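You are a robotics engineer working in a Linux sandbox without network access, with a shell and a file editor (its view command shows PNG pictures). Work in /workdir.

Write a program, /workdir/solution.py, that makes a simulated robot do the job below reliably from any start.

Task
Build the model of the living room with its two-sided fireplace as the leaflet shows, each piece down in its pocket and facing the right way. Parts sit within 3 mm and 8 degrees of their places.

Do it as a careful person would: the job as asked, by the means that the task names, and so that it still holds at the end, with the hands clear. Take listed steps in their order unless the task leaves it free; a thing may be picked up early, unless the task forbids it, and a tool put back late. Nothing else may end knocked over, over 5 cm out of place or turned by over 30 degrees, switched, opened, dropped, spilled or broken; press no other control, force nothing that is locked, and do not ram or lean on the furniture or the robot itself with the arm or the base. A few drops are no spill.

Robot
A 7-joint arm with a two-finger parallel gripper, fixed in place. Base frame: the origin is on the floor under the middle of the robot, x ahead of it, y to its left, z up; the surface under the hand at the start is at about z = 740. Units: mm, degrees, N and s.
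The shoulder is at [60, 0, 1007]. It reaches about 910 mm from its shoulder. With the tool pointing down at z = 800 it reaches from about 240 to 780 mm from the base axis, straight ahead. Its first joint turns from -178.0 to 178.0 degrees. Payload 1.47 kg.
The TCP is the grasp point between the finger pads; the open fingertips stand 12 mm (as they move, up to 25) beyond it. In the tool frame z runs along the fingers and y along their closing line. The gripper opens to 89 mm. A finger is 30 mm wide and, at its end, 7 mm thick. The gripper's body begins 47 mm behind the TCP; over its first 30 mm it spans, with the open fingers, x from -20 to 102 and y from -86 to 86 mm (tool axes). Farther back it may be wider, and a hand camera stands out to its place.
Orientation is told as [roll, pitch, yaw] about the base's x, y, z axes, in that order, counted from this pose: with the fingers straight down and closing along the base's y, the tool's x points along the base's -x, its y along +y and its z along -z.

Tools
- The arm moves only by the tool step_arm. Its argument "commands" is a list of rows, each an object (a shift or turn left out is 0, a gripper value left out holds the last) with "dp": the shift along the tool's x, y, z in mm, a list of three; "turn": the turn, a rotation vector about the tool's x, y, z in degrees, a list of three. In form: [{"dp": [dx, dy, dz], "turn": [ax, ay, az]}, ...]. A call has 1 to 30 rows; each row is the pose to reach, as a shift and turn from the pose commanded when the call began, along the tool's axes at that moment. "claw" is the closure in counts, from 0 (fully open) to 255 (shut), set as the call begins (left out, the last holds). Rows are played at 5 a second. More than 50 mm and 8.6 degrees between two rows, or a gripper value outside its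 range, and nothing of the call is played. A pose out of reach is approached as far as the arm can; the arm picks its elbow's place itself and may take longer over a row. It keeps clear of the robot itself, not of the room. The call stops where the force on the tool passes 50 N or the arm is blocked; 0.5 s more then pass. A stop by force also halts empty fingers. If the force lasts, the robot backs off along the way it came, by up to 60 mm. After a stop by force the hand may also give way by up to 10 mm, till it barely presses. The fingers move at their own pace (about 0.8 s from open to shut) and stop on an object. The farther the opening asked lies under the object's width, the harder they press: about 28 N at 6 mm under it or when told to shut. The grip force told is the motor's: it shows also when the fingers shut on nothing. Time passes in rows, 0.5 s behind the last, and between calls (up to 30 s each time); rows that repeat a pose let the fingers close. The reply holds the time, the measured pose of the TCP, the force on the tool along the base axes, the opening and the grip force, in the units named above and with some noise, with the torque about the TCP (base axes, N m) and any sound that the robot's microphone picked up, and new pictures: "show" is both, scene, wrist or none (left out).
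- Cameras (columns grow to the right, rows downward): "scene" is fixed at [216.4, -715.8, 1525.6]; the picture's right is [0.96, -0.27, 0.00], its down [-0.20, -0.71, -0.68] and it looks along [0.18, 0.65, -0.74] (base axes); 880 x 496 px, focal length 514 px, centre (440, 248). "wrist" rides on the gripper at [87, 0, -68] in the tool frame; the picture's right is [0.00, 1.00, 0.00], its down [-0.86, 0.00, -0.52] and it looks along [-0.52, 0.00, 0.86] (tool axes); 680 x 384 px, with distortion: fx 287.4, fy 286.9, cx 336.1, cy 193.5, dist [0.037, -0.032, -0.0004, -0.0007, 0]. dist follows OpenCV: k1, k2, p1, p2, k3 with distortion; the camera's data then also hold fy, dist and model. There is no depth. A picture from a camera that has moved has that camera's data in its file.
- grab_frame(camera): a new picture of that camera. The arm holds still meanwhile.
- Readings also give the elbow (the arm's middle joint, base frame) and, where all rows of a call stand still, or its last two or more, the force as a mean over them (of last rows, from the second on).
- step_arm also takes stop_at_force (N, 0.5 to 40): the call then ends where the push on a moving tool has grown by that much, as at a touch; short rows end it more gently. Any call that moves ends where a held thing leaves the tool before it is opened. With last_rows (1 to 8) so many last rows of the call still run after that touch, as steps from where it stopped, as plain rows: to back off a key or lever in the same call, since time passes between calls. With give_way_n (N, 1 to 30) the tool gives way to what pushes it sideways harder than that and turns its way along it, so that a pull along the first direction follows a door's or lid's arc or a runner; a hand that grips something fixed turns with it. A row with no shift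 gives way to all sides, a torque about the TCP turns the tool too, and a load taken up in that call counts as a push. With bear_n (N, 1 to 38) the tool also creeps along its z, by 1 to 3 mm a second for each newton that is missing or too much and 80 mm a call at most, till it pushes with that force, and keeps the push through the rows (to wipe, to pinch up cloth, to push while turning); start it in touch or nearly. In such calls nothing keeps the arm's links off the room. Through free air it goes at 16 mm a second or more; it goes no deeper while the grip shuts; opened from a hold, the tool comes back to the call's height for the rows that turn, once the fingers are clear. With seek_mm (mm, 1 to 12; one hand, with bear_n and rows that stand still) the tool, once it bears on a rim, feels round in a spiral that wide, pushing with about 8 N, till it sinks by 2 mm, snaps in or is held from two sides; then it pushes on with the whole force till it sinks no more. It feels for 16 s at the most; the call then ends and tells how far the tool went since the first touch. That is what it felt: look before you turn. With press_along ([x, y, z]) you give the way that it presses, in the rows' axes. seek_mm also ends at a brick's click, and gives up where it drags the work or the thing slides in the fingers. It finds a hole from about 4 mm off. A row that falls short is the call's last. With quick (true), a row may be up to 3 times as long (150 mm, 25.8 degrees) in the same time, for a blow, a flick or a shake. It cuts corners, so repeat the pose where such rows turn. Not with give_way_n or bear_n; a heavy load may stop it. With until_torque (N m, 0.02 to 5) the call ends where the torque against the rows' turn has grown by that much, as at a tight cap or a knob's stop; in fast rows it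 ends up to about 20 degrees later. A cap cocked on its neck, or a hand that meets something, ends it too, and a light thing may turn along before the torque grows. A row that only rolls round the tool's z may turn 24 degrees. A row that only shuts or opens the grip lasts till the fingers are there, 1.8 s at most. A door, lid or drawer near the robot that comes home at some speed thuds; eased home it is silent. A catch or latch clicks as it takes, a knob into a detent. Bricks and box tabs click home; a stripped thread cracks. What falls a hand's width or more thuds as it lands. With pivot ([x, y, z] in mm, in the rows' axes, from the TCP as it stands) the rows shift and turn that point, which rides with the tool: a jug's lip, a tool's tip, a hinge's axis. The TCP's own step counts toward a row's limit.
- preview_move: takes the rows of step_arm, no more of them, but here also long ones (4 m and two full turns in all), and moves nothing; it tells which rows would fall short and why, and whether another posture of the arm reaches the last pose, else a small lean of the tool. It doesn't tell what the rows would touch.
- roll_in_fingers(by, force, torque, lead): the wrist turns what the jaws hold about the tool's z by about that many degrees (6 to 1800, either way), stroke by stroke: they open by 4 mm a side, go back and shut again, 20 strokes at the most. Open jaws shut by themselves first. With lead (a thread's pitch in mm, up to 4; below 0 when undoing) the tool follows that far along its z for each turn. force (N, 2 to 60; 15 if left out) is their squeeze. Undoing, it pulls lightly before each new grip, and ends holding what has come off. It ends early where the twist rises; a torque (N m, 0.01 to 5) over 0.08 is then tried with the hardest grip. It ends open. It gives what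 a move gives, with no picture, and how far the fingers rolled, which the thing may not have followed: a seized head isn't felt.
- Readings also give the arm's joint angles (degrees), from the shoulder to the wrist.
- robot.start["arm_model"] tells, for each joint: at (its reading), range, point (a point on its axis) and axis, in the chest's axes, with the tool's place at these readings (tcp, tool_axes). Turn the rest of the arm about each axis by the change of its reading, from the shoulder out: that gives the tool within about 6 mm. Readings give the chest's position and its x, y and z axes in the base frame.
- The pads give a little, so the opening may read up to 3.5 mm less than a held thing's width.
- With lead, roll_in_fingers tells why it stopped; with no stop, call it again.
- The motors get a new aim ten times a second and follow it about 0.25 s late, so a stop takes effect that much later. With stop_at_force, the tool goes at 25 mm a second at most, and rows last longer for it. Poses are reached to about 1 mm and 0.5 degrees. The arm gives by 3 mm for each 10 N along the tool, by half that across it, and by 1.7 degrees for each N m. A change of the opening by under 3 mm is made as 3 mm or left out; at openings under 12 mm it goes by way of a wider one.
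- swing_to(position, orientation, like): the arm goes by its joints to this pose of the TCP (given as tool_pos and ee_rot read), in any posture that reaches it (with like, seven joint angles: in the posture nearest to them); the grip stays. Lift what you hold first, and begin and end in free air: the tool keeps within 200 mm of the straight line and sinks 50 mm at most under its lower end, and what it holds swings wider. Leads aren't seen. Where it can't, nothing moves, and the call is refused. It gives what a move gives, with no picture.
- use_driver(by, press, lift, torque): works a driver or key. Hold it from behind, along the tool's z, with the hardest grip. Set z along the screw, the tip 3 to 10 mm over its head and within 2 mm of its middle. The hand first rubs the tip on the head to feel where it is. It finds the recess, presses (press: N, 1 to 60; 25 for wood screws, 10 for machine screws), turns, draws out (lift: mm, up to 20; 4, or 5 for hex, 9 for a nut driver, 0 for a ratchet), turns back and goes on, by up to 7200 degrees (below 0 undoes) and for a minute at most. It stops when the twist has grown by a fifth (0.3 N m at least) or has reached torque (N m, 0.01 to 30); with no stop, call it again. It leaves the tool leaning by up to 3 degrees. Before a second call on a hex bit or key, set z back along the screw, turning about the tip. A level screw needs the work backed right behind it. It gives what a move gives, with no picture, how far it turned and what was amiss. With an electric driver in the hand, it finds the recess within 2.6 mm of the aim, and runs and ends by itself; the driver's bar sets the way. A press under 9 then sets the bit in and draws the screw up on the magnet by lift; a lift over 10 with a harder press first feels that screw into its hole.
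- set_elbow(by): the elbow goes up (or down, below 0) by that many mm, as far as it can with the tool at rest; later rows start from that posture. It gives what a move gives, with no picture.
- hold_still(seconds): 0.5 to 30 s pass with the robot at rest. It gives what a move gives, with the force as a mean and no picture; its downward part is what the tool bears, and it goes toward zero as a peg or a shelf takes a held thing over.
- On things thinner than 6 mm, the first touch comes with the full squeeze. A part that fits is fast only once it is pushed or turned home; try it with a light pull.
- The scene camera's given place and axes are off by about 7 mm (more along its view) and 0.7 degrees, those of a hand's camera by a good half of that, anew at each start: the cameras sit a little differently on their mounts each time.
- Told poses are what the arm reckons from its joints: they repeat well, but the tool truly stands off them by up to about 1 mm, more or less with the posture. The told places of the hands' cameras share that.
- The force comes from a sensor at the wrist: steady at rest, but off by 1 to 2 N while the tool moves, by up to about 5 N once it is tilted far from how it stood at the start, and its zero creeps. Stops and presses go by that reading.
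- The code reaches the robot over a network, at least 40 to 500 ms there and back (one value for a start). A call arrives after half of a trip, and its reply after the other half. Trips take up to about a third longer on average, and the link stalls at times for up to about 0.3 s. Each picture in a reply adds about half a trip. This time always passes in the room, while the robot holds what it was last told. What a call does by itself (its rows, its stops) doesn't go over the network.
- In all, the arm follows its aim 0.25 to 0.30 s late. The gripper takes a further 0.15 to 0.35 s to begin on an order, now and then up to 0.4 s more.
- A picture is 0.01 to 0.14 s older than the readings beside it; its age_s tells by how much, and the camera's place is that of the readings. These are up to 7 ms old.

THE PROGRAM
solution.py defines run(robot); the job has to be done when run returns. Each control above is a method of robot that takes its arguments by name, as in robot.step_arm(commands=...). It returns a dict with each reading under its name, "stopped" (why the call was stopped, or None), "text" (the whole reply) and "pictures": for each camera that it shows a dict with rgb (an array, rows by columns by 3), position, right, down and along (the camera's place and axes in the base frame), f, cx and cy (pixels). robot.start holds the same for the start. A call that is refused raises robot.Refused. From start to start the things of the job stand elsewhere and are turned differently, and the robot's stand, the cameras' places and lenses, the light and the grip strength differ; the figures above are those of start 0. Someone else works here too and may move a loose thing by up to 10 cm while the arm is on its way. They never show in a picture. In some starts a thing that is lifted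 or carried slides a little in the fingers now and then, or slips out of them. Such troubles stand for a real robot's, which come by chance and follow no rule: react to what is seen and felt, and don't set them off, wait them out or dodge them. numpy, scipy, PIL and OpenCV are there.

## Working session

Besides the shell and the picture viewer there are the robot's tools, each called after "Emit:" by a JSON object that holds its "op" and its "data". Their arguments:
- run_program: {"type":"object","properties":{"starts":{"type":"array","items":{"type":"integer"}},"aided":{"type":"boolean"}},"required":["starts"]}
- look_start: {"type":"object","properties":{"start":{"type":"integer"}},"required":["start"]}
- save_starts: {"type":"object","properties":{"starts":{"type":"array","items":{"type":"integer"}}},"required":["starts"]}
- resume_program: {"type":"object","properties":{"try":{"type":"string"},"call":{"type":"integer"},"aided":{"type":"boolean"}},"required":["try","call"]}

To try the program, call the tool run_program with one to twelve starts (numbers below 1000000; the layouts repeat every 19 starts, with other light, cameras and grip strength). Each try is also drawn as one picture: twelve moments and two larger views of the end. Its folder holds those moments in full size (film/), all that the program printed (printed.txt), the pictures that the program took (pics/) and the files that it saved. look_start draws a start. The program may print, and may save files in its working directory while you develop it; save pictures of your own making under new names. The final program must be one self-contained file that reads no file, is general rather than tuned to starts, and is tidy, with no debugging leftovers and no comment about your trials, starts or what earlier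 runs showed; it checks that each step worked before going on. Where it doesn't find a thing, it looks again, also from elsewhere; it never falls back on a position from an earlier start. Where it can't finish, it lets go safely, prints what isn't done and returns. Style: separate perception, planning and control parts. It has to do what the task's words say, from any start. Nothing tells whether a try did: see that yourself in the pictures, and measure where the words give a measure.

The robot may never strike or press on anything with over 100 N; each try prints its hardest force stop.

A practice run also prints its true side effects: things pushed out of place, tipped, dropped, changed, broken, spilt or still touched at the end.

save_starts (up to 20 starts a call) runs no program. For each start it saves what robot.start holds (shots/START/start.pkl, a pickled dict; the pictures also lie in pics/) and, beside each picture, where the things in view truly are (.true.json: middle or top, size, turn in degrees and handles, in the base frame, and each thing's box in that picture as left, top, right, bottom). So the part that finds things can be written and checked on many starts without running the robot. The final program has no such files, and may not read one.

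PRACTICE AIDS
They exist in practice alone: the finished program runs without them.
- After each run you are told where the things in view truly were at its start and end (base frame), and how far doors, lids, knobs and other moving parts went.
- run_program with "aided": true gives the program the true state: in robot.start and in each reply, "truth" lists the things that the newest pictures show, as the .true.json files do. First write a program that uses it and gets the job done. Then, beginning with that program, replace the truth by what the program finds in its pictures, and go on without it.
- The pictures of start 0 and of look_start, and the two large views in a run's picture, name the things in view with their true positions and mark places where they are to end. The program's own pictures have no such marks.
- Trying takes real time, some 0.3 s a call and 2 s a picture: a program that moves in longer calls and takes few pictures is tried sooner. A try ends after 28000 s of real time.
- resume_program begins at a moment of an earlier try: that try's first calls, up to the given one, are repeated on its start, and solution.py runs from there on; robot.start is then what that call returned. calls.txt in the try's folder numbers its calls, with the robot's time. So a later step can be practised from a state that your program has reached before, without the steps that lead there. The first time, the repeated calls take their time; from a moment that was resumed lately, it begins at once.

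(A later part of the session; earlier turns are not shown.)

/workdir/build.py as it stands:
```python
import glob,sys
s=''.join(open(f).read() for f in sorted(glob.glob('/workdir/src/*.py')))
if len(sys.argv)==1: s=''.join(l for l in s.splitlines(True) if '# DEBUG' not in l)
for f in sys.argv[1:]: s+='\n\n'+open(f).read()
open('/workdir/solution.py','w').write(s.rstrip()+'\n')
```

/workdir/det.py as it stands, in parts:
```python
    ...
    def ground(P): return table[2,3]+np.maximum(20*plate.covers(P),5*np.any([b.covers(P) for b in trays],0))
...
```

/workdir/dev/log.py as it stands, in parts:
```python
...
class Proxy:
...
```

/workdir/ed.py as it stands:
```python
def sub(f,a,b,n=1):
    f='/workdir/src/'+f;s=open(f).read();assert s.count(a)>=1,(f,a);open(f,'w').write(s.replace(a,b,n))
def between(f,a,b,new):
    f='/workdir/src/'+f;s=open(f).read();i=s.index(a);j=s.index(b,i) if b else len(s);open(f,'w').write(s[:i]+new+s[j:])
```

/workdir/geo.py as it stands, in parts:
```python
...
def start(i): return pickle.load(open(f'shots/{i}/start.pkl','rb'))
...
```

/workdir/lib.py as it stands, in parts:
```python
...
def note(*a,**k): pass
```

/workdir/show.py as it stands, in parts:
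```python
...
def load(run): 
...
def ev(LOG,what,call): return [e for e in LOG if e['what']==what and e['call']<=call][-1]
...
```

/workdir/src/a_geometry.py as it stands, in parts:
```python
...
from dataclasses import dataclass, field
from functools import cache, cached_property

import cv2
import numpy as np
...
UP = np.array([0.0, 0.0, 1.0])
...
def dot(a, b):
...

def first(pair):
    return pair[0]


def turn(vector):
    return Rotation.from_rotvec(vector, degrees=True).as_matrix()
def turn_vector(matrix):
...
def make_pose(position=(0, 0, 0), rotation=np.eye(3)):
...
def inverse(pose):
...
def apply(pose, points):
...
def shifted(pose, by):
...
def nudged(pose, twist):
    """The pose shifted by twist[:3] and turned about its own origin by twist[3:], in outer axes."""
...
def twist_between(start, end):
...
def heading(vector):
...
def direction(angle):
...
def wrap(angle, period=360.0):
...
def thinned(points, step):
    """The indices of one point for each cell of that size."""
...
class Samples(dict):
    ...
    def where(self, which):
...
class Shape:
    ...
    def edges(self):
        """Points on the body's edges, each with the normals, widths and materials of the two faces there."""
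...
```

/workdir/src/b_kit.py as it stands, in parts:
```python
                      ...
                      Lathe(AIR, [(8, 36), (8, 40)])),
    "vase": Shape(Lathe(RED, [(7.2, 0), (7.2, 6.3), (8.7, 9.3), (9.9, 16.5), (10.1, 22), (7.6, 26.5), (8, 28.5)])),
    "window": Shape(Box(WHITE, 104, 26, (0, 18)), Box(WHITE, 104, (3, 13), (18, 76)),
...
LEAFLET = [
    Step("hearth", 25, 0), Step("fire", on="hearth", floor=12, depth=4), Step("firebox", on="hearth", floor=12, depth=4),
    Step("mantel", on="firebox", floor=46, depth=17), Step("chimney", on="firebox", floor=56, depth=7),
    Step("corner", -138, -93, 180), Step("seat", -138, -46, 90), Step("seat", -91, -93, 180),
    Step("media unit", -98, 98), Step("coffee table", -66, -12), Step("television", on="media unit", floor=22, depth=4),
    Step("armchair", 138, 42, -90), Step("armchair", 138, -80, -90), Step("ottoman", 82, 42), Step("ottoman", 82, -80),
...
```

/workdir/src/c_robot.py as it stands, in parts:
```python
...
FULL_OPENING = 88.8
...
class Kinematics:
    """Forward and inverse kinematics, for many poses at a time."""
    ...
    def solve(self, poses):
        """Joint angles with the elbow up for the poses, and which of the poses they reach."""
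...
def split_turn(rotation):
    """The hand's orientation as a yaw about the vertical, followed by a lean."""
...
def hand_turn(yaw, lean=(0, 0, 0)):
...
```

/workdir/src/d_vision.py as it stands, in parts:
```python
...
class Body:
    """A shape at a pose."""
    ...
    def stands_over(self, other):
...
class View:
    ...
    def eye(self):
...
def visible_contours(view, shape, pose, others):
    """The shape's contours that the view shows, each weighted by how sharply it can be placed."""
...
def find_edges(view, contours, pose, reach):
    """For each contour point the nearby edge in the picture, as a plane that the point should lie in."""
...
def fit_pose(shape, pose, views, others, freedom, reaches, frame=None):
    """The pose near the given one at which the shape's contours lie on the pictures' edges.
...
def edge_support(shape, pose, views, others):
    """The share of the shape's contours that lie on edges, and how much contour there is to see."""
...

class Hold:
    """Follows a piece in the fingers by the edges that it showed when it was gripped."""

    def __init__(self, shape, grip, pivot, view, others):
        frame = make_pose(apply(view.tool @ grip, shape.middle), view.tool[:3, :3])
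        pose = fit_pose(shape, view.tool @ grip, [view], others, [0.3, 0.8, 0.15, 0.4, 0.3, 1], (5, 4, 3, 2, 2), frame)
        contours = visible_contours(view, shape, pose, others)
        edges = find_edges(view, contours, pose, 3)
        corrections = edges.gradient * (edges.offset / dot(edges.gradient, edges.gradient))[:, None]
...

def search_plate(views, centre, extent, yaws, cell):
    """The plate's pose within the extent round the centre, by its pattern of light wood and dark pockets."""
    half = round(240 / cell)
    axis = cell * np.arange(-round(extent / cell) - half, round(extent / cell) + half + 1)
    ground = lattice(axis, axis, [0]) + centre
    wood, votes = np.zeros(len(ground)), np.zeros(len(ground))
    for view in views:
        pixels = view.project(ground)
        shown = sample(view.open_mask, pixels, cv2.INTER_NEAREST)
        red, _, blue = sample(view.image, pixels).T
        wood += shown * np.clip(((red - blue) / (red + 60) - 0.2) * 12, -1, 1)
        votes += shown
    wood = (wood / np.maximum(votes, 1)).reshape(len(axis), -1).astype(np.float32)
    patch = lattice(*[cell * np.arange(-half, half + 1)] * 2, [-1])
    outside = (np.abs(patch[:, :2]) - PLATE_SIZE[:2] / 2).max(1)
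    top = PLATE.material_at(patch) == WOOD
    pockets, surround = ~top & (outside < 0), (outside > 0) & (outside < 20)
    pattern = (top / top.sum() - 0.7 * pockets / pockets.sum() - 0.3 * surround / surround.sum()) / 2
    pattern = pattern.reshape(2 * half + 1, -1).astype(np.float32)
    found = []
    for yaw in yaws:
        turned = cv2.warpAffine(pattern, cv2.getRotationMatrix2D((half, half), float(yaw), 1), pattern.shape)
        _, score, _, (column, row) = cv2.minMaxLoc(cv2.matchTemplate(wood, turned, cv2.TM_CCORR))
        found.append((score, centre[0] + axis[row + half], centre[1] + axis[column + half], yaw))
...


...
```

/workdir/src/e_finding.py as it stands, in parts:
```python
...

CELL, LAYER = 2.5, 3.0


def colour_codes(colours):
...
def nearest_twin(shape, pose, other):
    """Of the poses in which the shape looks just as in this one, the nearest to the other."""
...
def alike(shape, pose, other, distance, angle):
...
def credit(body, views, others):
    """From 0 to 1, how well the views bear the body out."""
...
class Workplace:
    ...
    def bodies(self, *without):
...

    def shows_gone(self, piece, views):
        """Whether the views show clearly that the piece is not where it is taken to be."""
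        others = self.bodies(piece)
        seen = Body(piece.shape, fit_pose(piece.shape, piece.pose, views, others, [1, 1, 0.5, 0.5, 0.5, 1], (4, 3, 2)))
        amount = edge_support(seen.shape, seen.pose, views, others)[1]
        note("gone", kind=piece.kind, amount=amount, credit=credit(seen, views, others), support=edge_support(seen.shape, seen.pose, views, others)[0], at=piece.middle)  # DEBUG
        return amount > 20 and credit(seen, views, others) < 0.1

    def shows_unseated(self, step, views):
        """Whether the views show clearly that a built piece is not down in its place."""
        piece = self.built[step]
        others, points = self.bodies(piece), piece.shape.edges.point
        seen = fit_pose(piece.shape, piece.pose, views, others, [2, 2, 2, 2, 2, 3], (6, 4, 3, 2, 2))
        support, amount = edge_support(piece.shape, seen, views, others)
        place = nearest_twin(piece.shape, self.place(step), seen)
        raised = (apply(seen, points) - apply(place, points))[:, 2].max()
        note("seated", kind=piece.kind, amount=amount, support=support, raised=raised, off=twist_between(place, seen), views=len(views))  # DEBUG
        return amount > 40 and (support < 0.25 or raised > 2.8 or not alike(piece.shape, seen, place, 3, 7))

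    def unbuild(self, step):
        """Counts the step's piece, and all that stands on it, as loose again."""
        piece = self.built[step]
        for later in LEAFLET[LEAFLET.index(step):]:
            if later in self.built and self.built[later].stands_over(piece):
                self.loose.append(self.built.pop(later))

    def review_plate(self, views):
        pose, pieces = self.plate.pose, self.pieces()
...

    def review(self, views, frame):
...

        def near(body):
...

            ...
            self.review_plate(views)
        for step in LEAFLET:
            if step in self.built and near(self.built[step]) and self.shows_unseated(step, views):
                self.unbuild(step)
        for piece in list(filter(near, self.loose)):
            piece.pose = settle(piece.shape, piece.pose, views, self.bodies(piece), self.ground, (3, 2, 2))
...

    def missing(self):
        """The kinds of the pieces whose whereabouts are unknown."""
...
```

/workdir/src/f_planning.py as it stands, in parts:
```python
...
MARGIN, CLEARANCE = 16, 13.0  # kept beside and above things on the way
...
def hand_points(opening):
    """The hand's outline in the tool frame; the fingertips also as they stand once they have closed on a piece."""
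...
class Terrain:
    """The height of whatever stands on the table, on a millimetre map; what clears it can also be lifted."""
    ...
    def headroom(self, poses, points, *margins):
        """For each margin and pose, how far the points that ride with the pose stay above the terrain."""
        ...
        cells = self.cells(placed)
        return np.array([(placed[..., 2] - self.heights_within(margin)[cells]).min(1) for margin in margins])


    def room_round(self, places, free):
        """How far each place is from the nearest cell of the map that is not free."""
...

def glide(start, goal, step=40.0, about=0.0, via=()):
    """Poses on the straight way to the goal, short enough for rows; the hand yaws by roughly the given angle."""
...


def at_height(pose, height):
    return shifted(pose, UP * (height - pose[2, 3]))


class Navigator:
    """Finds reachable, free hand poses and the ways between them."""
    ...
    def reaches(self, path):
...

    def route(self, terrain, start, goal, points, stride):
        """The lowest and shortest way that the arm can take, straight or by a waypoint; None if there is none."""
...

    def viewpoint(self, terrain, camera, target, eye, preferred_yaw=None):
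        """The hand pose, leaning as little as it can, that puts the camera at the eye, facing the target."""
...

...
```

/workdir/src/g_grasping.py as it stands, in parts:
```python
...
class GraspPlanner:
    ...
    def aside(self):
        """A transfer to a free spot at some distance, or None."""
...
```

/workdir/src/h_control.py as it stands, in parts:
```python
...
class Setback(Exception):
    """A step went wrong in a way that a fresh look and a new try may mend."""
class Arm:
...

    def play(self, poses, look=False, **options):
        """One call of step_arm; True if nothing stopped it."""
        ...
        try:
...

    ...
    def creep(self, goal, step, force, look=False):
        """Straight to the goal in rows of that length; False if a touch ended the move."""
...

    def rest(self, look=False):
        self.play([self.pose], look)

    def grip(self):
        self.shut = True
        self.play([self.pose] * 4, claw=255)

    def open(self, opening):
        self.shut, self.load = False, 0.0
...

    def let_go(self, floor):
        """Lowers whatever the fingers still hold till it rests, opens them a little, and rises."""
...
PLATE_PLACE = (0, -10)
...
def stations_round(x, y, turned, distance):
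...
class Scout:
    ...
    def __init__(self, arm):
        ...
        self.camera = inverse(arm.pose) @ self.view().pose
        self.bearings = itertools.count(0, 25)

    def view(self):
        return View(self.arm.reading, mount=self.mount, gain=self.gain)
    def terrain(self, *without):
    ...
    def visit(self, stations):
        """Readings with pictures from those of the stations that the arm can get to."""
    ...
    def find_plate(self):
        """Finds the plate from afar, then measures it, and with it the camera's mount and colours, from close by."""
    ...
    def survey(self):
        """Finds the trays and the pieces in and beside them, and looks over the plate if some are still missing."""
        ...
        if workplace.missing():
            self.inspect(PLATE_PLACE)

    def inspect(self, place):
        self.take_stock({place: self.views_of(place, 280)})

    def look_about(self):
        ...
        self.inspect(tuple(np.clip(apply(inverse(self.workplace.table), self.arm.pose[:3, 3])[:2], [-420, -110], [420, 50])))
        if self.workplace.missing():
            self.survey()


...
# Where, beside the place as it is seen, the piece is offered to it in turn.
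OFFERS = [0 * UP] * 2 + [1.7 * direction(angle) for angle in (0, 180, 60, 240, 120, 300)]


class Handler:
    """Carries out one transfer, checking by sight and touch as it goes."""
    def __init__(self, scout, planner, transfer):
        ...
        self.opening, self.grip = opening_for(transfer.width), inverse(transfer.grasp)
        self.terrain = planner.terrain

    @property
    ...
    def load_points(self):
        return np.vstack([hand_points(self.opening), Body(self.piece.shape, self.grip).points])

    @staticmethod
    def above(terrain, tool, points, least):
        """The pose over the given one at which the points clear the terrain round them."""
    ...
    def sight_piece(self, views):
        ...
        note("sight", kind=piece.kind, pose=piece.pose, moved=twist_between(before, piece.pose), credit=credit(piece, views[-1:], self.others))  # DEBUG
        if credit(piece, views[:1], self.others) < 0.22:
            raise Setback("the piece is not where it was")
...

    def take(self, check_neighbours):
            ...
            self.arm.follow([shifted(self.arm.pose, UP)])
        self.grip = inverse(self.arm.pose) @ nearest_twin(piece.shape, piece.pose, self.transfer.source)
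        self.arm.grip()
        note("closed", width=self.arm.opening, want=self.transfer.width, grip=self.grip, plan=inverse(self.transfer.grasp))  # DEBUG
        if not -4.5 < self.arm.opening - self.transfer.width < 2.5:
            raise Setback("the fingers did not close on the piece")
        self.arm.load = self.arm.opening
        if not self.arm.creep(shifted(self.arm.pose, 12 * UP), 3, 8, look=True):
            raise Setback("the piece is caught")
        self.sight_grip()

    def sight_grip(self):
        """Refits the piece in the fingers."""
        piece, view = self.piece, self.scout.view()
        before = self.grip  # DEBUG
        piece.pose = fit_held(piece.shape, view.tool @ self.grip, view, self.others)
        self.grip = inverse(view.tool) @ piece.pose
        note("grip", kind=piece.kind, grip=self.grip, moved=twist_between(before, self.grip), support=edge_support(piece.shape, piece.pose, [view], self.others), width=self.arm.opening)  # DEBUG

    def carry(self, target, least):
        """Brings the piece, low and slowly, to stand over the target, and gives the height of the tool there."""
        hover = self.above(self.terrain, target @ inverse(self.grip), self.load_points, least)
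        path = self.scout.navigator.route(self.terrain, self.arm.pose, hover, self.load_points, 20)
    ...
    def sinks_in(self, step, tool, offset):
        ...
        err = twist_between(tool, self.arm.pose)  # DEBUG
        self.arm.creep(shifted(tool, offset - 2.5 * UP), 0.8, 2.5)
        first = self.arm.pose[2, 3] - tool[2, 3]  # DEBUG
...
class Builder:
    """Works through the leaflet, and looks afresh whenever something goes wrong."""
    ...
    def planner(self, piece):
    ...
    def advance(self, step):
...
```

View /workdir/v/a.png

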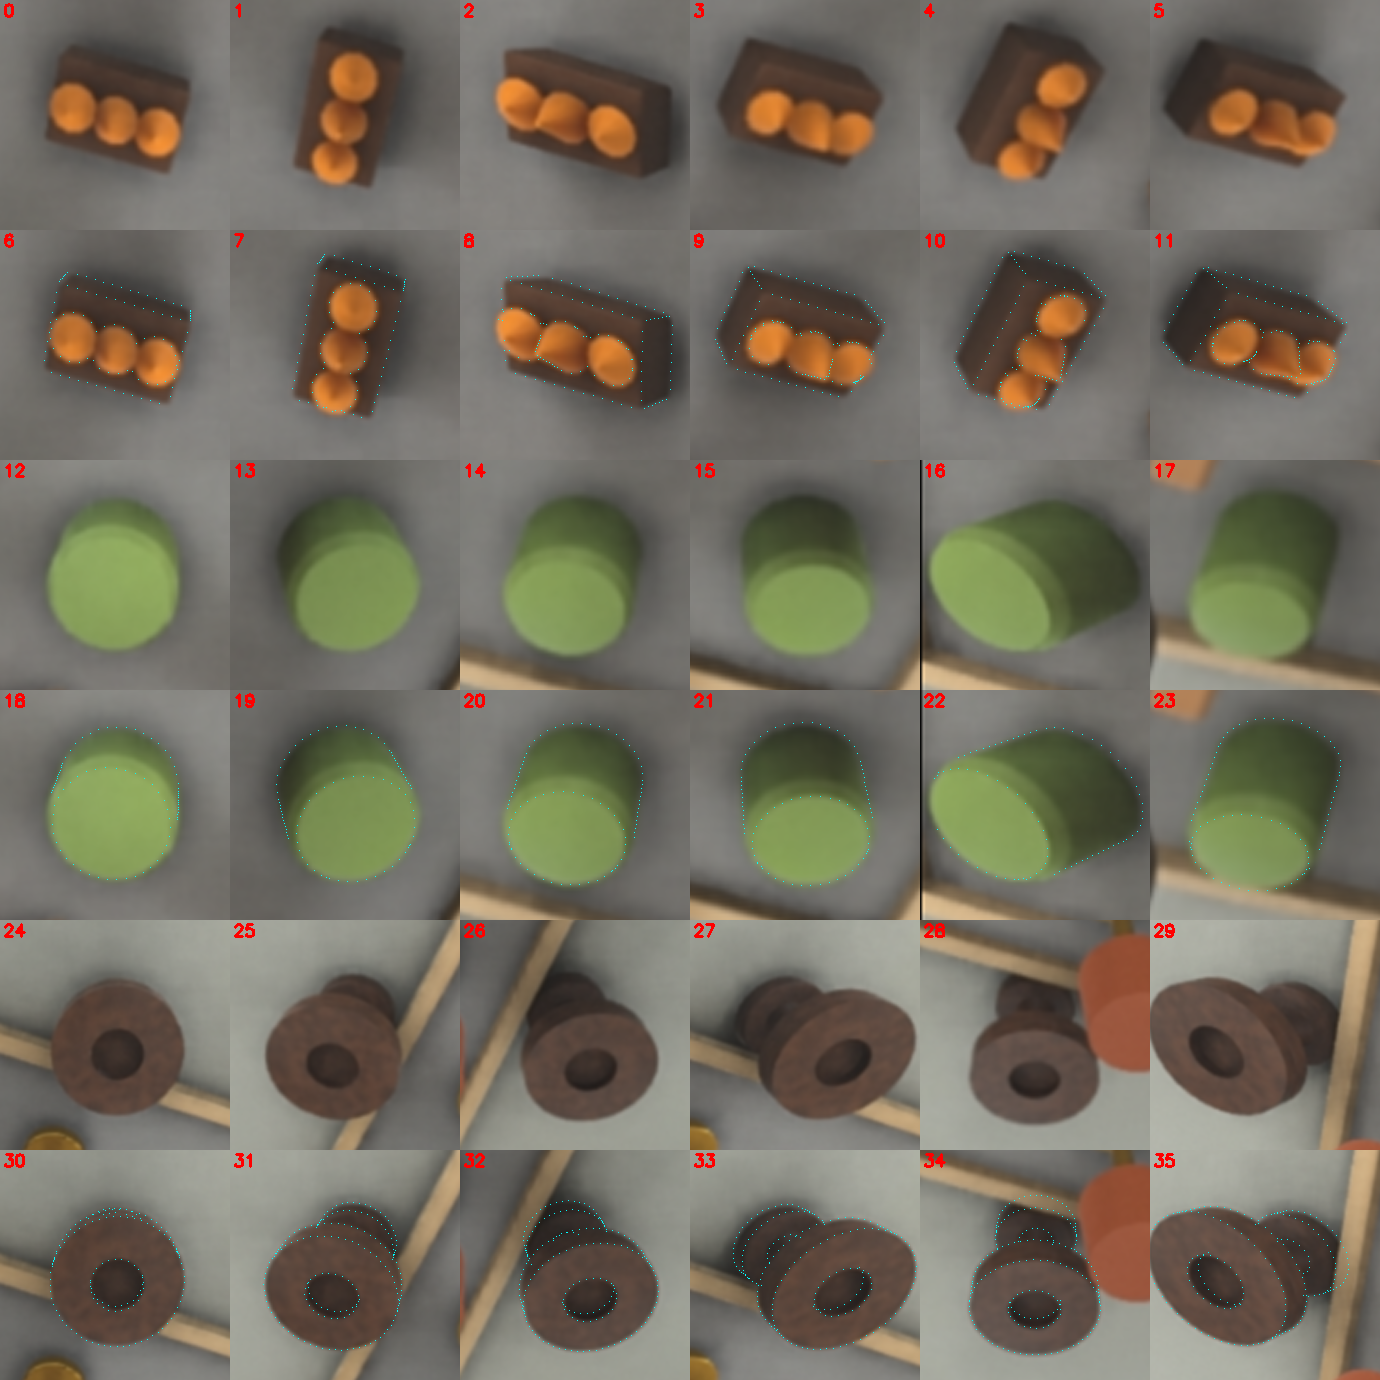

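```bash
cd /workdir && export OMP_NUM_THREADS=1 OPENBLAS_NUM_THREADS=1 && python3 - <<'E'
from ed import *
sub('b_kit.py','(7.6, 26.5), (8, 28.5)','(7.6, 26.3), (8, 28)')
between('d_vision.py','class Hold:','def search_plate','''class Imprint:
    """Stands in for a held piece's shape: its contours just as they showed when the fingers had closed on it."""

    def __init__(self, shape, pose, view, others):
        frame = make_pose(apply(pose, shape.middle), view.tool[:3, :3])
        pose = fit_pose(shape, pose, [view], others, [0.3, 0.8, 0.15, 0.4, 0.3, 1], (5, 4, 3, 2, 2), frame)
        marks = visible_contours(view, shape, pose, others)
        found = find_edges(view, marks, pose, 3)
        marks["point"] = marks.point + found.gradient * (found.offset / dot(found.gradient, found.gradient))[:, None] @ pose[:3, :3]
        self.marks, self.edges, self.middle = marks.where(found.strength > 0.3), shape.edges, shape.middle
        self.before_camera = inverse(view.pose) @ pose

    def contours(self, _eye):
        return self.marks

    def pose_in(self, view):
        return view.pose @ self.before_camera

    def follow(self, view):
        """Refits the piece, which may have slid along the fingers, and gives the share of its contours that were found."""
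        pose = self.pose_in(view)
        frame = make_pose(apply(pose, self.middle), view.tool[:3, :3])
        options = [fit_pose(self, pose, [view], [], [0.1, 0.3, 0.1, 0.2, 0.05, 0.4], (3, 2, 2), frame)]
        options += [fit_pose(self, shifted(pose, slide * frame[:3, 2]), [view], [], [0.1, 0.3, 3, 0.2, 0.1, 0.5], (5, 3, 2, 2), frame)
                    for slide in range(0, 15, 2)]
        supports = np.array([edge_support(self, option, [view], [])[0] for option in options])
        best = supports.argmax() if supports.max() > supports[0] + 0.08 else 0
        note("held", kept=supports[0], slid=supports[1:].max(), by=twist_between(inverse(frame) @ pose, inverse(frame) @ options[1 + supports[1:].argmax()]), moved=twist_between(inverse(frame) @ pose, inverse(frame) @ options[best]))  # DEBUG
        self.before_camera = inverse(view.pose) @ options[best]
        return supports[best]


''')
between('e_finding.py','    def shows_gone','    def unbuild','''    def shows_gone(self, piece, views):
        """Whether the views show clearly that the piece is not where it is taken to be."""
        others = self.bodies(piece)
        seen = Body(piece.shape, fit_pose(piece.shape, piece.pose, views, others, [1, 1, 0.5, 0.5, 0.5, 1], (4, 3, 2)))
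        amount = edge_support(seen.shape, seen.pose, views, others)[1]
        note("gone", kind=piece.kind, amount=amount, credit=credit(seen, views, others), support=edge_support(seen.shape, seen.pose, views, others)[0], at=piece.middle)  # DEBUG
        return amount > 20 and credit(seen, views, others) < DOUBTFUL

    def shows_unseated(self, step, views):
        """Whether the views show clearly that a built piece is not down in its place."""
        piece = self.built[step]
        shape, others = piece.shape, self.bodies(piece)
        seated = fit_pose(shape, piece.pose, views, others, [0.5, 0.5, 0.03, 0.03, 0.03, 1], (3, 2, 2))
        free = fit_pose(shape, piece.pose, views, others, [2, 2, 2, 3, 3, 3], (7, 5, 4, 3, 2, 2))
        if_seated, if_free = (credit(Body(shape, pose), views, others) for pose in (seated, free))
        place = nearest_twin(shape, self.place(step), free)
        raised = (apply(free, shape.edges.point) - apply(place, shape.edges.point))[:, 2].max()
        displaced = if_free > if_seated + 0.05 and (raised > 2.5 or not alike(shape, free, place, 3, 7))
        note("seated", kind=piece.kind, amount=edge_support(shape, seated, views, others)[1], seated=if_seated, free=if_free, displaced=displaced, raised=raised, off=twist_between(place, free), views=len(views))  # DEBUG
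        return edge_support(shape, seated, views, others)[1] > 30 and (displaced or if_seated < DOUBTFUL)

    def burdens(self, step):
        """The later steps whose pieces stand on or over this step's piece."""
        later = LEAFLET[LEAFLET.index(step) + 1:]
        return [other for other in later if other in self.built and self.built[other].stands_over(self.built[step])]

''')
between('e_finding.py','    def unbuild','    def review_plate','')
sub('e_finding.py','''        for step in LEAFLET:
            if step in self.built and near(self.built[step]) and self.shows_unseated(step, views):
                self.unbuild(step)
''','''        for step in reversed(LEAFLET):
            if step in self.built and near(self.built[step]) and not self.burdens(step) and self.shows_unseated(step, views):
                self.loose.append(self.built.pop(step))
''')
sub('e_finding.py','CELL, LAYER = 2.5, 3.0\n','CELL, LAYER = 2.5, 3.0\nDOUBTFUL = 0.23  # the credit below which a piece is not taken to be there\n')
between('f_planning.py','def glide','def at_height','''def milestones(corners):
    return np.r_[0, np.cumsum(np.linalg.norm(np.diff(corners, axis=0), axis=1) + 1e-6)]


def along(corners, shares):
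    """The places at these shares of the way through the corners."""
    marks = milestones(corners)
    return np.transpose([np.interp(shares * marks[-1], marks, values) for values in np.transpose(corners)])


def glide(start, goal, step=40.0, about=0.0, via=(), via_leans=()):
    """Poses on the straight way to the goal, short enough for rows; the hand yaws by roughly the given angle."""
    (yaw, lean), (end_yaw, end_lean) = split_turn(start[:3, :3]), split_turn(goal[:3, :3])
    spin, places, leans = about + wrap(end_yaw - yaw - about), [start[:3, 3], *via, goal[:3, 3]], [lean, *via_leans, end_lean]
    count = int(max(milestones(places)[-1] / step, (abs(spin) + 1.1 * milestones(leans)[-1]) / 7.8)) + 1
    shares, poses = np.arange(1, count + 1) / count, np.tile(np.eye(4), (count, 1, 1))
    poses[:, :3, :3], poses[:, :3, 3] = hand_turn(yaw + shares * spin, along(leans, shares)), along(places, shares)
    return list(poses)


''')
between('f_planning.py','    def route','    def viewpoint','''    def ways(self, terrain, start, goal, points, stride, via_leans):
        """Ways that clear the terrain, straight or by a waypoint, the lowest and shortest first."""
        first, last = self.kinematics.solve([start, goal])[0]
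        spin = (last[0] - first[0]) - (last[6] - first[6])
        ends, options = np.array([start[:3, 3], goal[:3, 3]]), []
        waypoints = self.waypoints * [1, 1, 0] + UP * ends[:, 2].mean()
        detours = np.linalg.norm(waypoints[:, None] - ends, axis=2).sum(1) - np.linalg.norm(ends[1] - ends[0])
        for via in [[]] + [[waypoint] for waypoint in waypoints[np.argsort(detours)[:36]]]:
            way = np.array([start] + glide(start, goal, stride, spin, via, via_leans))
            needed = way[:, 2, 3] + np.maximum(CLEARANCE - terrain.headroom(way, points, MARGIN)[0], 0)
            needed = np.where(needed > way[:, 2, 3], needed, 0)
            needed = np.maximum(ndimage.maximum_filter1d(needed, 3), way[:, 2, 3])
            way[:, 2, 3] = np.minimum(np.maximum.accumulate(needed), np.maximum.accumulate(needed[::-1])[::-1])
            options.append(((milestones(way[:, :2, 3])[-1] + 150) * np.mean((way[:, 2, 3] - self.table[2, 3]) ** 2), way))
        return [way for _, way in sorted(options, key=itemgetter(0))]

    def route(self, terrain, start, goal, points, stride):
        """The best way that the arm can take, if need be with the hand upright in between; None if there is none."""
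        for via_leans in ([], [0 * UP]):
            for way in self.ways(terrain, start, goal, points, stride, via_leans):
                path = [pose for a, b in itertools.pairwise([start, *way, goal]) for pose in glide(a, b, 1.3 * stride)]
                if self.reaches(path):
                    return path
        return None

''')
sub('a_geometry.py','''def first(pair):
    return pair[0]


''','')
sub('a_geometry.py','from functools import cache, cached_property\n','from functools import cache, cached_property\nfrom operator import itemgetter\n')
sub('f_planning.py','''for margin in margins])


    def room_round''','''for margin in margins])

    def room_round''')
E
cat > t.py <<'E'
from show import *
d,LOG,CALLS,st=load('015_start2');kin=Kinematics(st);table=ev(LOG,'stock',100)['table'];N=Navigator(kin,table);T=Terrain(table,[])
for c in (557,575):
    e=ev(LOG,'plan',c);a,b=shifted(e['source']@e['grasp'],12*UP),shifted(e['target']@e['grasp'],30*UP)
    t=time.time();P=N.route(T,a,b,hand_points(78),20);print(P and len(P),time.time()-t)
E
python3 t.py
```

```text
29 0.8967275619506836
29 0.8744621276855469
```

```bash
cd /workdir && export OMP_NUM_THREADS=1 OPENBLAS_NUM_THREADS=1 && python3 - <<'E'
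from ed import *
f='h_control.py'
between(f,'    def play(self','    def follow','''    def call(self, control, **arguments):
        try:
            self.reading = control(**arguments)
        except self.robot.Refused as refusal:
            raise Setback(f"a move was refused ({refusal})") from refusal

    def play(self, poses, look=False, **options):
        """One call of step_arm; True if nothing stopped it."""
        steps = inverse(self.pose) @ np.array(poses)
        rows = [{"dp": step[:3, 3].tolist(), "turn": turn_vector(step[:3, :3]).tolist()} for step in steps]
        self.call(self.robot.step_arm, commands=rows, show="wrist" if look else "none", **options)
        stopped = self.reading["stopped"] or ""
        if self.load and (self.opening < self.load - 3 or "left the tool" in stopped):
            self.load = 0.0
            raise Setback("the piece slipped in the fingers or out of them")
        return not stopped

    def limber_up(self):
        """Turns the wrist away from its limit and raises the elbow, the posture that all plans assume."""
        spin = np.clip(self.reading["joint angles"][6], -75, 75)
        self.follow(glide(self.pose, nudged(self.pose, np.r_[0, 0, 0, spin * UP])))
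        self.call(self.robot.set_elbow, by=150)

''')
between(f,'    def rest(self','    def open(','''    def grip(self):
        self.shut = True
        self.play([self.pose] * 4, look=True, claw=255)

''')
sub(f,'''        self.bearings = itertools.count(0, 25)
''','''        self.bearings = itertools.count(0, 25)
        self.unfound = []  # the kinds that the latest survey did not find
''')
sub(f,'''            self.inspect(PLATE_PLACE)

    def inspect''','''            self.inspect(PLATE_PLACE)
        self.unfound = workplace.missing()

    def inspect''')
sub(f,'''        if self.workplace.missing():
            self.survey()
''','''        if Counter(self.workplace.missing()) - Counter(self.unfound):
            self.survey()
''')
sub(f,'''(0, 180, 60, 240, 120, 300)]
''','''(0, 180, 60, 240, 120, 300)]
SLIDE_ROOM = 8.0  # how far a piece may slide down the fingers and still clear things as planned
''')
sub(f,'''        self.terrain = planner.terrain
''','''        self.terrain, self.imprint = planner.terrain, None
''')
sub(f,'''        return np.vstack([hand_points(self.opening), Body(self.piece.shape, self.grip).points])
''','''        points = Body(self.piece.shape, self.grip).points
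        points = points[thinned(points, 4)]
        return np.vstack([hand_points(self.opening), points, points + [0, 0, SLIDE_ROOM]])
''')
sub(f,'self.others) < 0.22:','self.others) < DOUBTFUL:',2)
between(f,'        self.grip = inverse(self.arm.pose) @ nearest_twin','    def carry(','''        self.arm.grip()
        if not -4.5 < self.arm.opening - self.transfer.width < 2.5:
            raise Setback("the fingers did not close on the piece")
        self.arm.load, view = self.arm.opening, self.scout.view()
        self.imprint = Imprint(piece.shape, nearest_twin(piece.shape, piece.pose, self.transfer.source), view, self.others)
        self.grip = inverse(view.tool) @ self.imprint.pose_in(view)
        note("closed", kind=piece.kind, width=self.arm.opening, want=self.transfer.width, grip=self.grip, seen=nearest_twin(piece.shape, piece.pose, self.transfer.source), off=twist_between(inverse(self.transfer.grasp), self.grip), marks=self.imprint.marks.count)  # DEBUG
        if not self.arm.creep(shifted(self.arm.pose, 12 * UP), 3, 8):
            raise Setback("the piece is caught")

    def sight_grip(self):
        """Refits the piece in the fingers; False if it has shifted so that its pose is in doubt."""
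        view = self.scout.view()
        share = self.imprint.follow(view)
        self.piece.pose = self.imprint.pose_in(view)
        self.grip = inverse(view.tool) @ self.piece.pose
        note("grip", kind=self.piece.kind, grip=self.grip, share=share, width=self.arm.opening)  # DEBUG
        return share > 0.33

''')
sub(f,'''        self.sight_grip()
        plate, support''','''        if not self.sight_grip():
            raise Setback("the piece has turned in the fingers")
        plate, support''')
sub(f,'offset - 2.5 * UP','offset - 6 * UP')
E
grep -n "\.rest(" src/*.py; cat > dev/scatter.py <<'E'
def run(robot):
    R=Proxy(robot); B=Builder(R); S=B.scout; arm=S.arm; out=[]
    rng=np.random.default_rng(int(abs(robot.start['tool_pos'][1]*10+robot.start['pictures']['wrist']['f']*100)))
    def snap(tag):
        W=S.workplace
        for place in ((-250,-20),(250,-20),(0,-10)):
            rs=S.visit(stations_round(*place,next(S.bearings),290))
            out.append(dict(tag=tag,place=place,readings=[dict(r) for r in rs],mount=S.mount,gain=S.gain,table=W.table,plate=W.plate.pose,trays=[t.pose for t in W.trays],loose=[(b.kind,b.pose) for b in W.loose],built=[(LEAFLET.index(s),b.pose) for s,b in W.built.items()]))
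    try:
        S.find_plate(); S.survey(); W=S.workplace
        for step in [LEAFLET[i] for i in (0,2,5,6,8,11,17)]: B.advance(step)
        ghosts=[]
        for piece in sorted(W.loose,key=lambda b:rng.random()):
            try:
                P=B.planner(piece); tr=P.aside()
                if not tr: continue
                H=Handler(S,P,tr); H.take(False)
                for _ in range(30):
                    mode=rng.integers(4)
                    x,y=[(rng.choice([-1,1])*rng.uniform(160,225),rng.uniform(-110,110)),(rng.uniform(-160,160),rng.uniform(-135,-110)),(rng.uniform(-150,150),rng.uniform(-100,100)),(rng.choice([-1,1])*rng.uniform(160,200),rng.uniform(-110,110))][mode]
                    at=apply(W.table,[x,y,0]); at[2]=W.ground(at)
                    tool=make_pose(at+UP*45,hand_turn(heading(at)+180+rng.uniform(-90,90),direction(rng.uniform(0,360))*rng.choice([0,15,30,40])))
                    hover=H.above(H.terrain,tool,H.load_points,5)
                    path=S.navigator.route(H.terrain,arm.pose,hover,H.load_points,30)
                    if path: break
                arm.follow(path); arm.open(FULL_OPENING); piece.pose=make_pose(at); arm.follow([shifted(arm.pose,40*UP)])
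                ghosts.append(piece)
            except Setback as e:
                print(piece.kind,e); arm.let_go(W.table[2,3]); ghosts.append(piece)
        W.loose=[b for b in W.loose if b not in ghosts]
        snap('end')
    except Exception: print(traceback.format_exc()[-600:])
    finally:
        pickle.dump((LOG, CALLS, robot.start), open('log.pkl', 'wb')); pickle.dump(out,open('scatter.pkl','wb'))
E
python3 build.py dev/log.py dev/scatter.py && python3 -c "import solution"
```

```text
(no output)
```

Emit:
{"op": "run_program", "data": {"starts": [0,5,9], "aided": true}}

```text
start 0: the program ran to its end; ended at 971 s after 275 calls; force stops 0; side effects: none; picture: runs/016_start0/film.png
truly, at the start (base frame, mm): model hearth middle [452.0, 311.0, 753.0], turned 2.0 degrees; model log fire middle [369.0, 361.0, 760.0], turned -86.0 degrees; model firebox middle [500.0, -229.0, 776.0], turned -2.0 degrees; model mantel middle [420.0, -233.0, 750.0], turned 2.0 degrees; model chimney middle [578.0, -357.0, 768.0], turned 4.0 degrees; model sofa corner middle [291.0, 436.0, 766.0], turned -87.0 degrees; model sofa seat middle [289.0, 361.0, 766.0], turned -93.0 degrees; model sofa seat middle [358.0, 289.0, 766.0], turned 134.0 degrees; model coffee table middle [423.0, 443.0, 757.0], turned -174.0 degrees; model media unit middle [511.0, 392.0, 758.0], turned -97.0 degrees; model television middle [475.0, -365.0, 767.0], turned 125.0 degrees; model ottoman middle [292.0, 286.0, 758.0], turned -90.0 degrees; model ottoman middle [325.0, -336.0, 758.0], turned -115.0 degrees; model armchair middle [369.0, 436.0, 771.0], turned -85.0 degrees; model armchair middle [409.0, -321.0, 771.0], turned -83.0 degrees; model pedestal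 table middle [405.0, -429.0, 760.0], turned -32.0 degrees
truly, at the end (base frame, mm): model hearth middle [453.0, 5.0, 763.0], turned -87.0 degrees; model log fire middle [462.0, -204.0, 759.0], turned 174.0 degrees; model firebox middle [453.0, 5.0, 798.0], turned 93.0 degrees; model mantel middle [339.0, -22.0, 765.0], turned 90.0 degrees; model chimney middle [484.0, 230.0, 764.0], turned 90.0 degrees; model sofa corner middle [352.0, 164.0, 776.0], turned -87.0 degrees; model sofa seat middle [399.0, 166.0, 776.0], turned -177.0 degrees; model sofa seat middle [587.0, -251.0, 766.0], turned -49.0 degrees; model media unit middle [545.0, 134.0, 768.0], turned -87.0 degrees; model ottoman middle [356.0, -160.0, 753.0], turned -95.0 degrees; model ottoman middle [542.0, 271.0, 759.0], turned 171.0 degrees; model armchair middle [502.0, -104.0, 781.0], turned 3.0 degrees; model armchair middle [267.0, 86.0, 757.0], turned 115.0 degrees; model pedestal table middle [385.0, -270.0, 765.0], turned -58.0 degrees; model vase middle [403.0, -159.0, 752.0], turned 14.0 degrees; model potted plant middle [308.0, -149.0, 753.0], turned 74.0 degrees

start 5: the program ran to its end; ended at 941 s after 288 calls; force stops 0; side effects: none; picture: runs/016_start5/film.png
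truly, at the start (base frame, mm): model hearth middle [308.0, 490.0, 753.0], turned 46.0 degrees; model log fire middle [215.0, 469.0, 760.0], turned -42.0 degrees; model firebox middle [661.0, 41.0, 776.0], turned -51.0 degrees; model mantel middle [582.0, 26.0, 750.0], turned 41.0 degrees; model chimney middle [783.0, 29.0, 768.0], turned 43.0 degrees; model sofa corner middle [107.0, 467.0, 766.0], turned -43.0 degrees; model sofa seat middle [174.0, 399.0, 766.0], turned -122.0 degrees; model sofa seat middle [267.0, 416.0, 766.0], turned -50.0 degrees; model coffee table middle [228.0, 547.0, 757.0], turned 63.0 degrees; model media unit middle [296.0, 611.0, 758.0], turned -44.0 degrees; model television middle [733.0, 91.0, 767.0], turned 130.0 degrees; model ottoman middle [212.0, 360.0, 758.0], turned -46.0 degrees; model ottoman middle [730.0, -8.0, 758.0], turned 41.0 degrees; model armchair middle [162.0, 522.0, 771.0], turned -41.0 degrees; model armchair middle [525.0, -32.0, 771.0], turned 128.0 degrees; model pedestal table middle [756.0, -83.0, 760.0], turned 75.0 degrees
truly, at the end (base frame, mm): model hearth middle [481.0, 244.0, 763.0], turned -50.0 degrees; model log fire middle [359.0, 309.0, 769.0], turned 29.0 degrees; model firebox middle [480.0, 243.0, 798.0], turned -50.0 degrees; model mantel middle [410.0, 377.0, 765.0], turned 168.0 degrees; model chimney middle [353.0, 244.0, 776.0], turned -56.0 degrees; model sofa corner middle [304.0, 309.0, 776.0], turned -50.0 degrees; model sofa seat middle [399.0, 317.0, 789.0], turned -166.0 degrees; model sofa seat middle [341.0, 339.0, 776.0], turned -140.0 degrees; model coffee table middle [596.0, 105.0, 763.0], turned -17.0 degrees; model media unit middle [476.0, 401.0, 768.0], turned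 -50.0 degrees; model television middle [319.0, 372.0, 762.0], turned -140.0 degrees; model ottoman middle [429.0, 172.0, 774.0], turned -23.0 degrees; model ottoman middle [612.0, 352.0, 753.0], turned 173.0 degrees; model armchair middle [585.0, 185.0, 781.0], turned 40.0 degrees; model armchair middle [524.0, -20.0, 764.0], turned 45.0 degrees; model pedestal table middle [418.0, 304.0, 772.0], turned 176.0 degrees

start 9: the program ran to its end; ended at 872 s after 267 calls; force stops 0; side effects: model logs on the floor; model chimney on the floor; model table on the floor; model vase on the floor; picture: runs/016_start9/film.png
truly, at the start (base frame, mm): model hearth middle [219.0, 544.0, 753.0], turned 52.0 degrees; model log fire middle [101.0, 524.0, 760.0], turned -177.0 degrees; model firebox middle [596.0, 147.0, 776.0], turned 41.0 degrees; model mantel middle [540.0, 90.0, 750.0], turned 45.0 degrees; model chimney middle [741.0, 106.0, 768.0], turned 47.0 degrees; model sofa corner middle [20.0, 501.0, 766.0], turned -37.0 degrees; model sofa seat middle [76.0, 452.0, 766.0], turned -43.0 degrees; model sofa seat middle [184.0, 465.0, 766.0], turned -44.0 degrees; model coffee table middle [155.0, 629.0, 757.0], turned -128.0 degrees; model media unit middle [195.0, 663.0, 758.0], turned -38.0 degrees; model television middle [743.0, 16.0, 762.0], turned 49.0 degrees; model ottoman middle [147.0, 387.0, 758.0], turned 92.0 degrees; model ottoman middle [462.0, 53.0, 758.0], turned -79.0 degrees; model armchair middle [130.0, 576.0, 771.0], turned -43.0 degrees; model armchair middle [577.0, -59.0, 771.0], turned 38.0 degrees; model pedestal table middle [625.0, -13.0, 765.0], turned -86.0 degrees
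truly, at the end (base frame, mm): model hearth middle [412.0, 292.0, 763.0], turned -46.0 degrees; model firebox middle [413.0, 292.0, 798.0], turned -46.0 degrees; model mantel middle [304.0, 335.0, 776.0], turned 85.0 degrees; model sofa corner middle [233.0, 345.0, 776.0], turned -46.0 degrees; model sofa seat middle [305.0, 493.0, 761.0], turned -46.0 degrees; model sofa seat middle [265.0, 378.0, 776.0], turned -136.0 degrees; model coffee table middle [498.0, 167.0, 12.0], turned -104.0 degrees; model media unit middle [397.0, 450.0, 768.0], turned -46.0 degrees; model television middle [351.0, 589.0, 755.0], turned -88.0 degrees; model ottoman middle [145.0, 429.0, 758.0], turned 54.0 degrees; model ottoman middle [562.0, 162.0, 758.0], turned -13.0 degrees; model armchair middle [521.0, 241.0, 781.0], turned 44.0 degrees; model armchair middle [573.0, 228.0, 765.0], turned 22.0 degrees; model pedestal table middle [557.0, 260.0, 802.0], turned -86.0 degrees; model vase middle [305.0, 110.0, 11.0], turned 140.0 degrees; model potted plant middle [488.0, 205.0, 772.0], turned 58.0 degrees
ottoman the piece is not where it was
```

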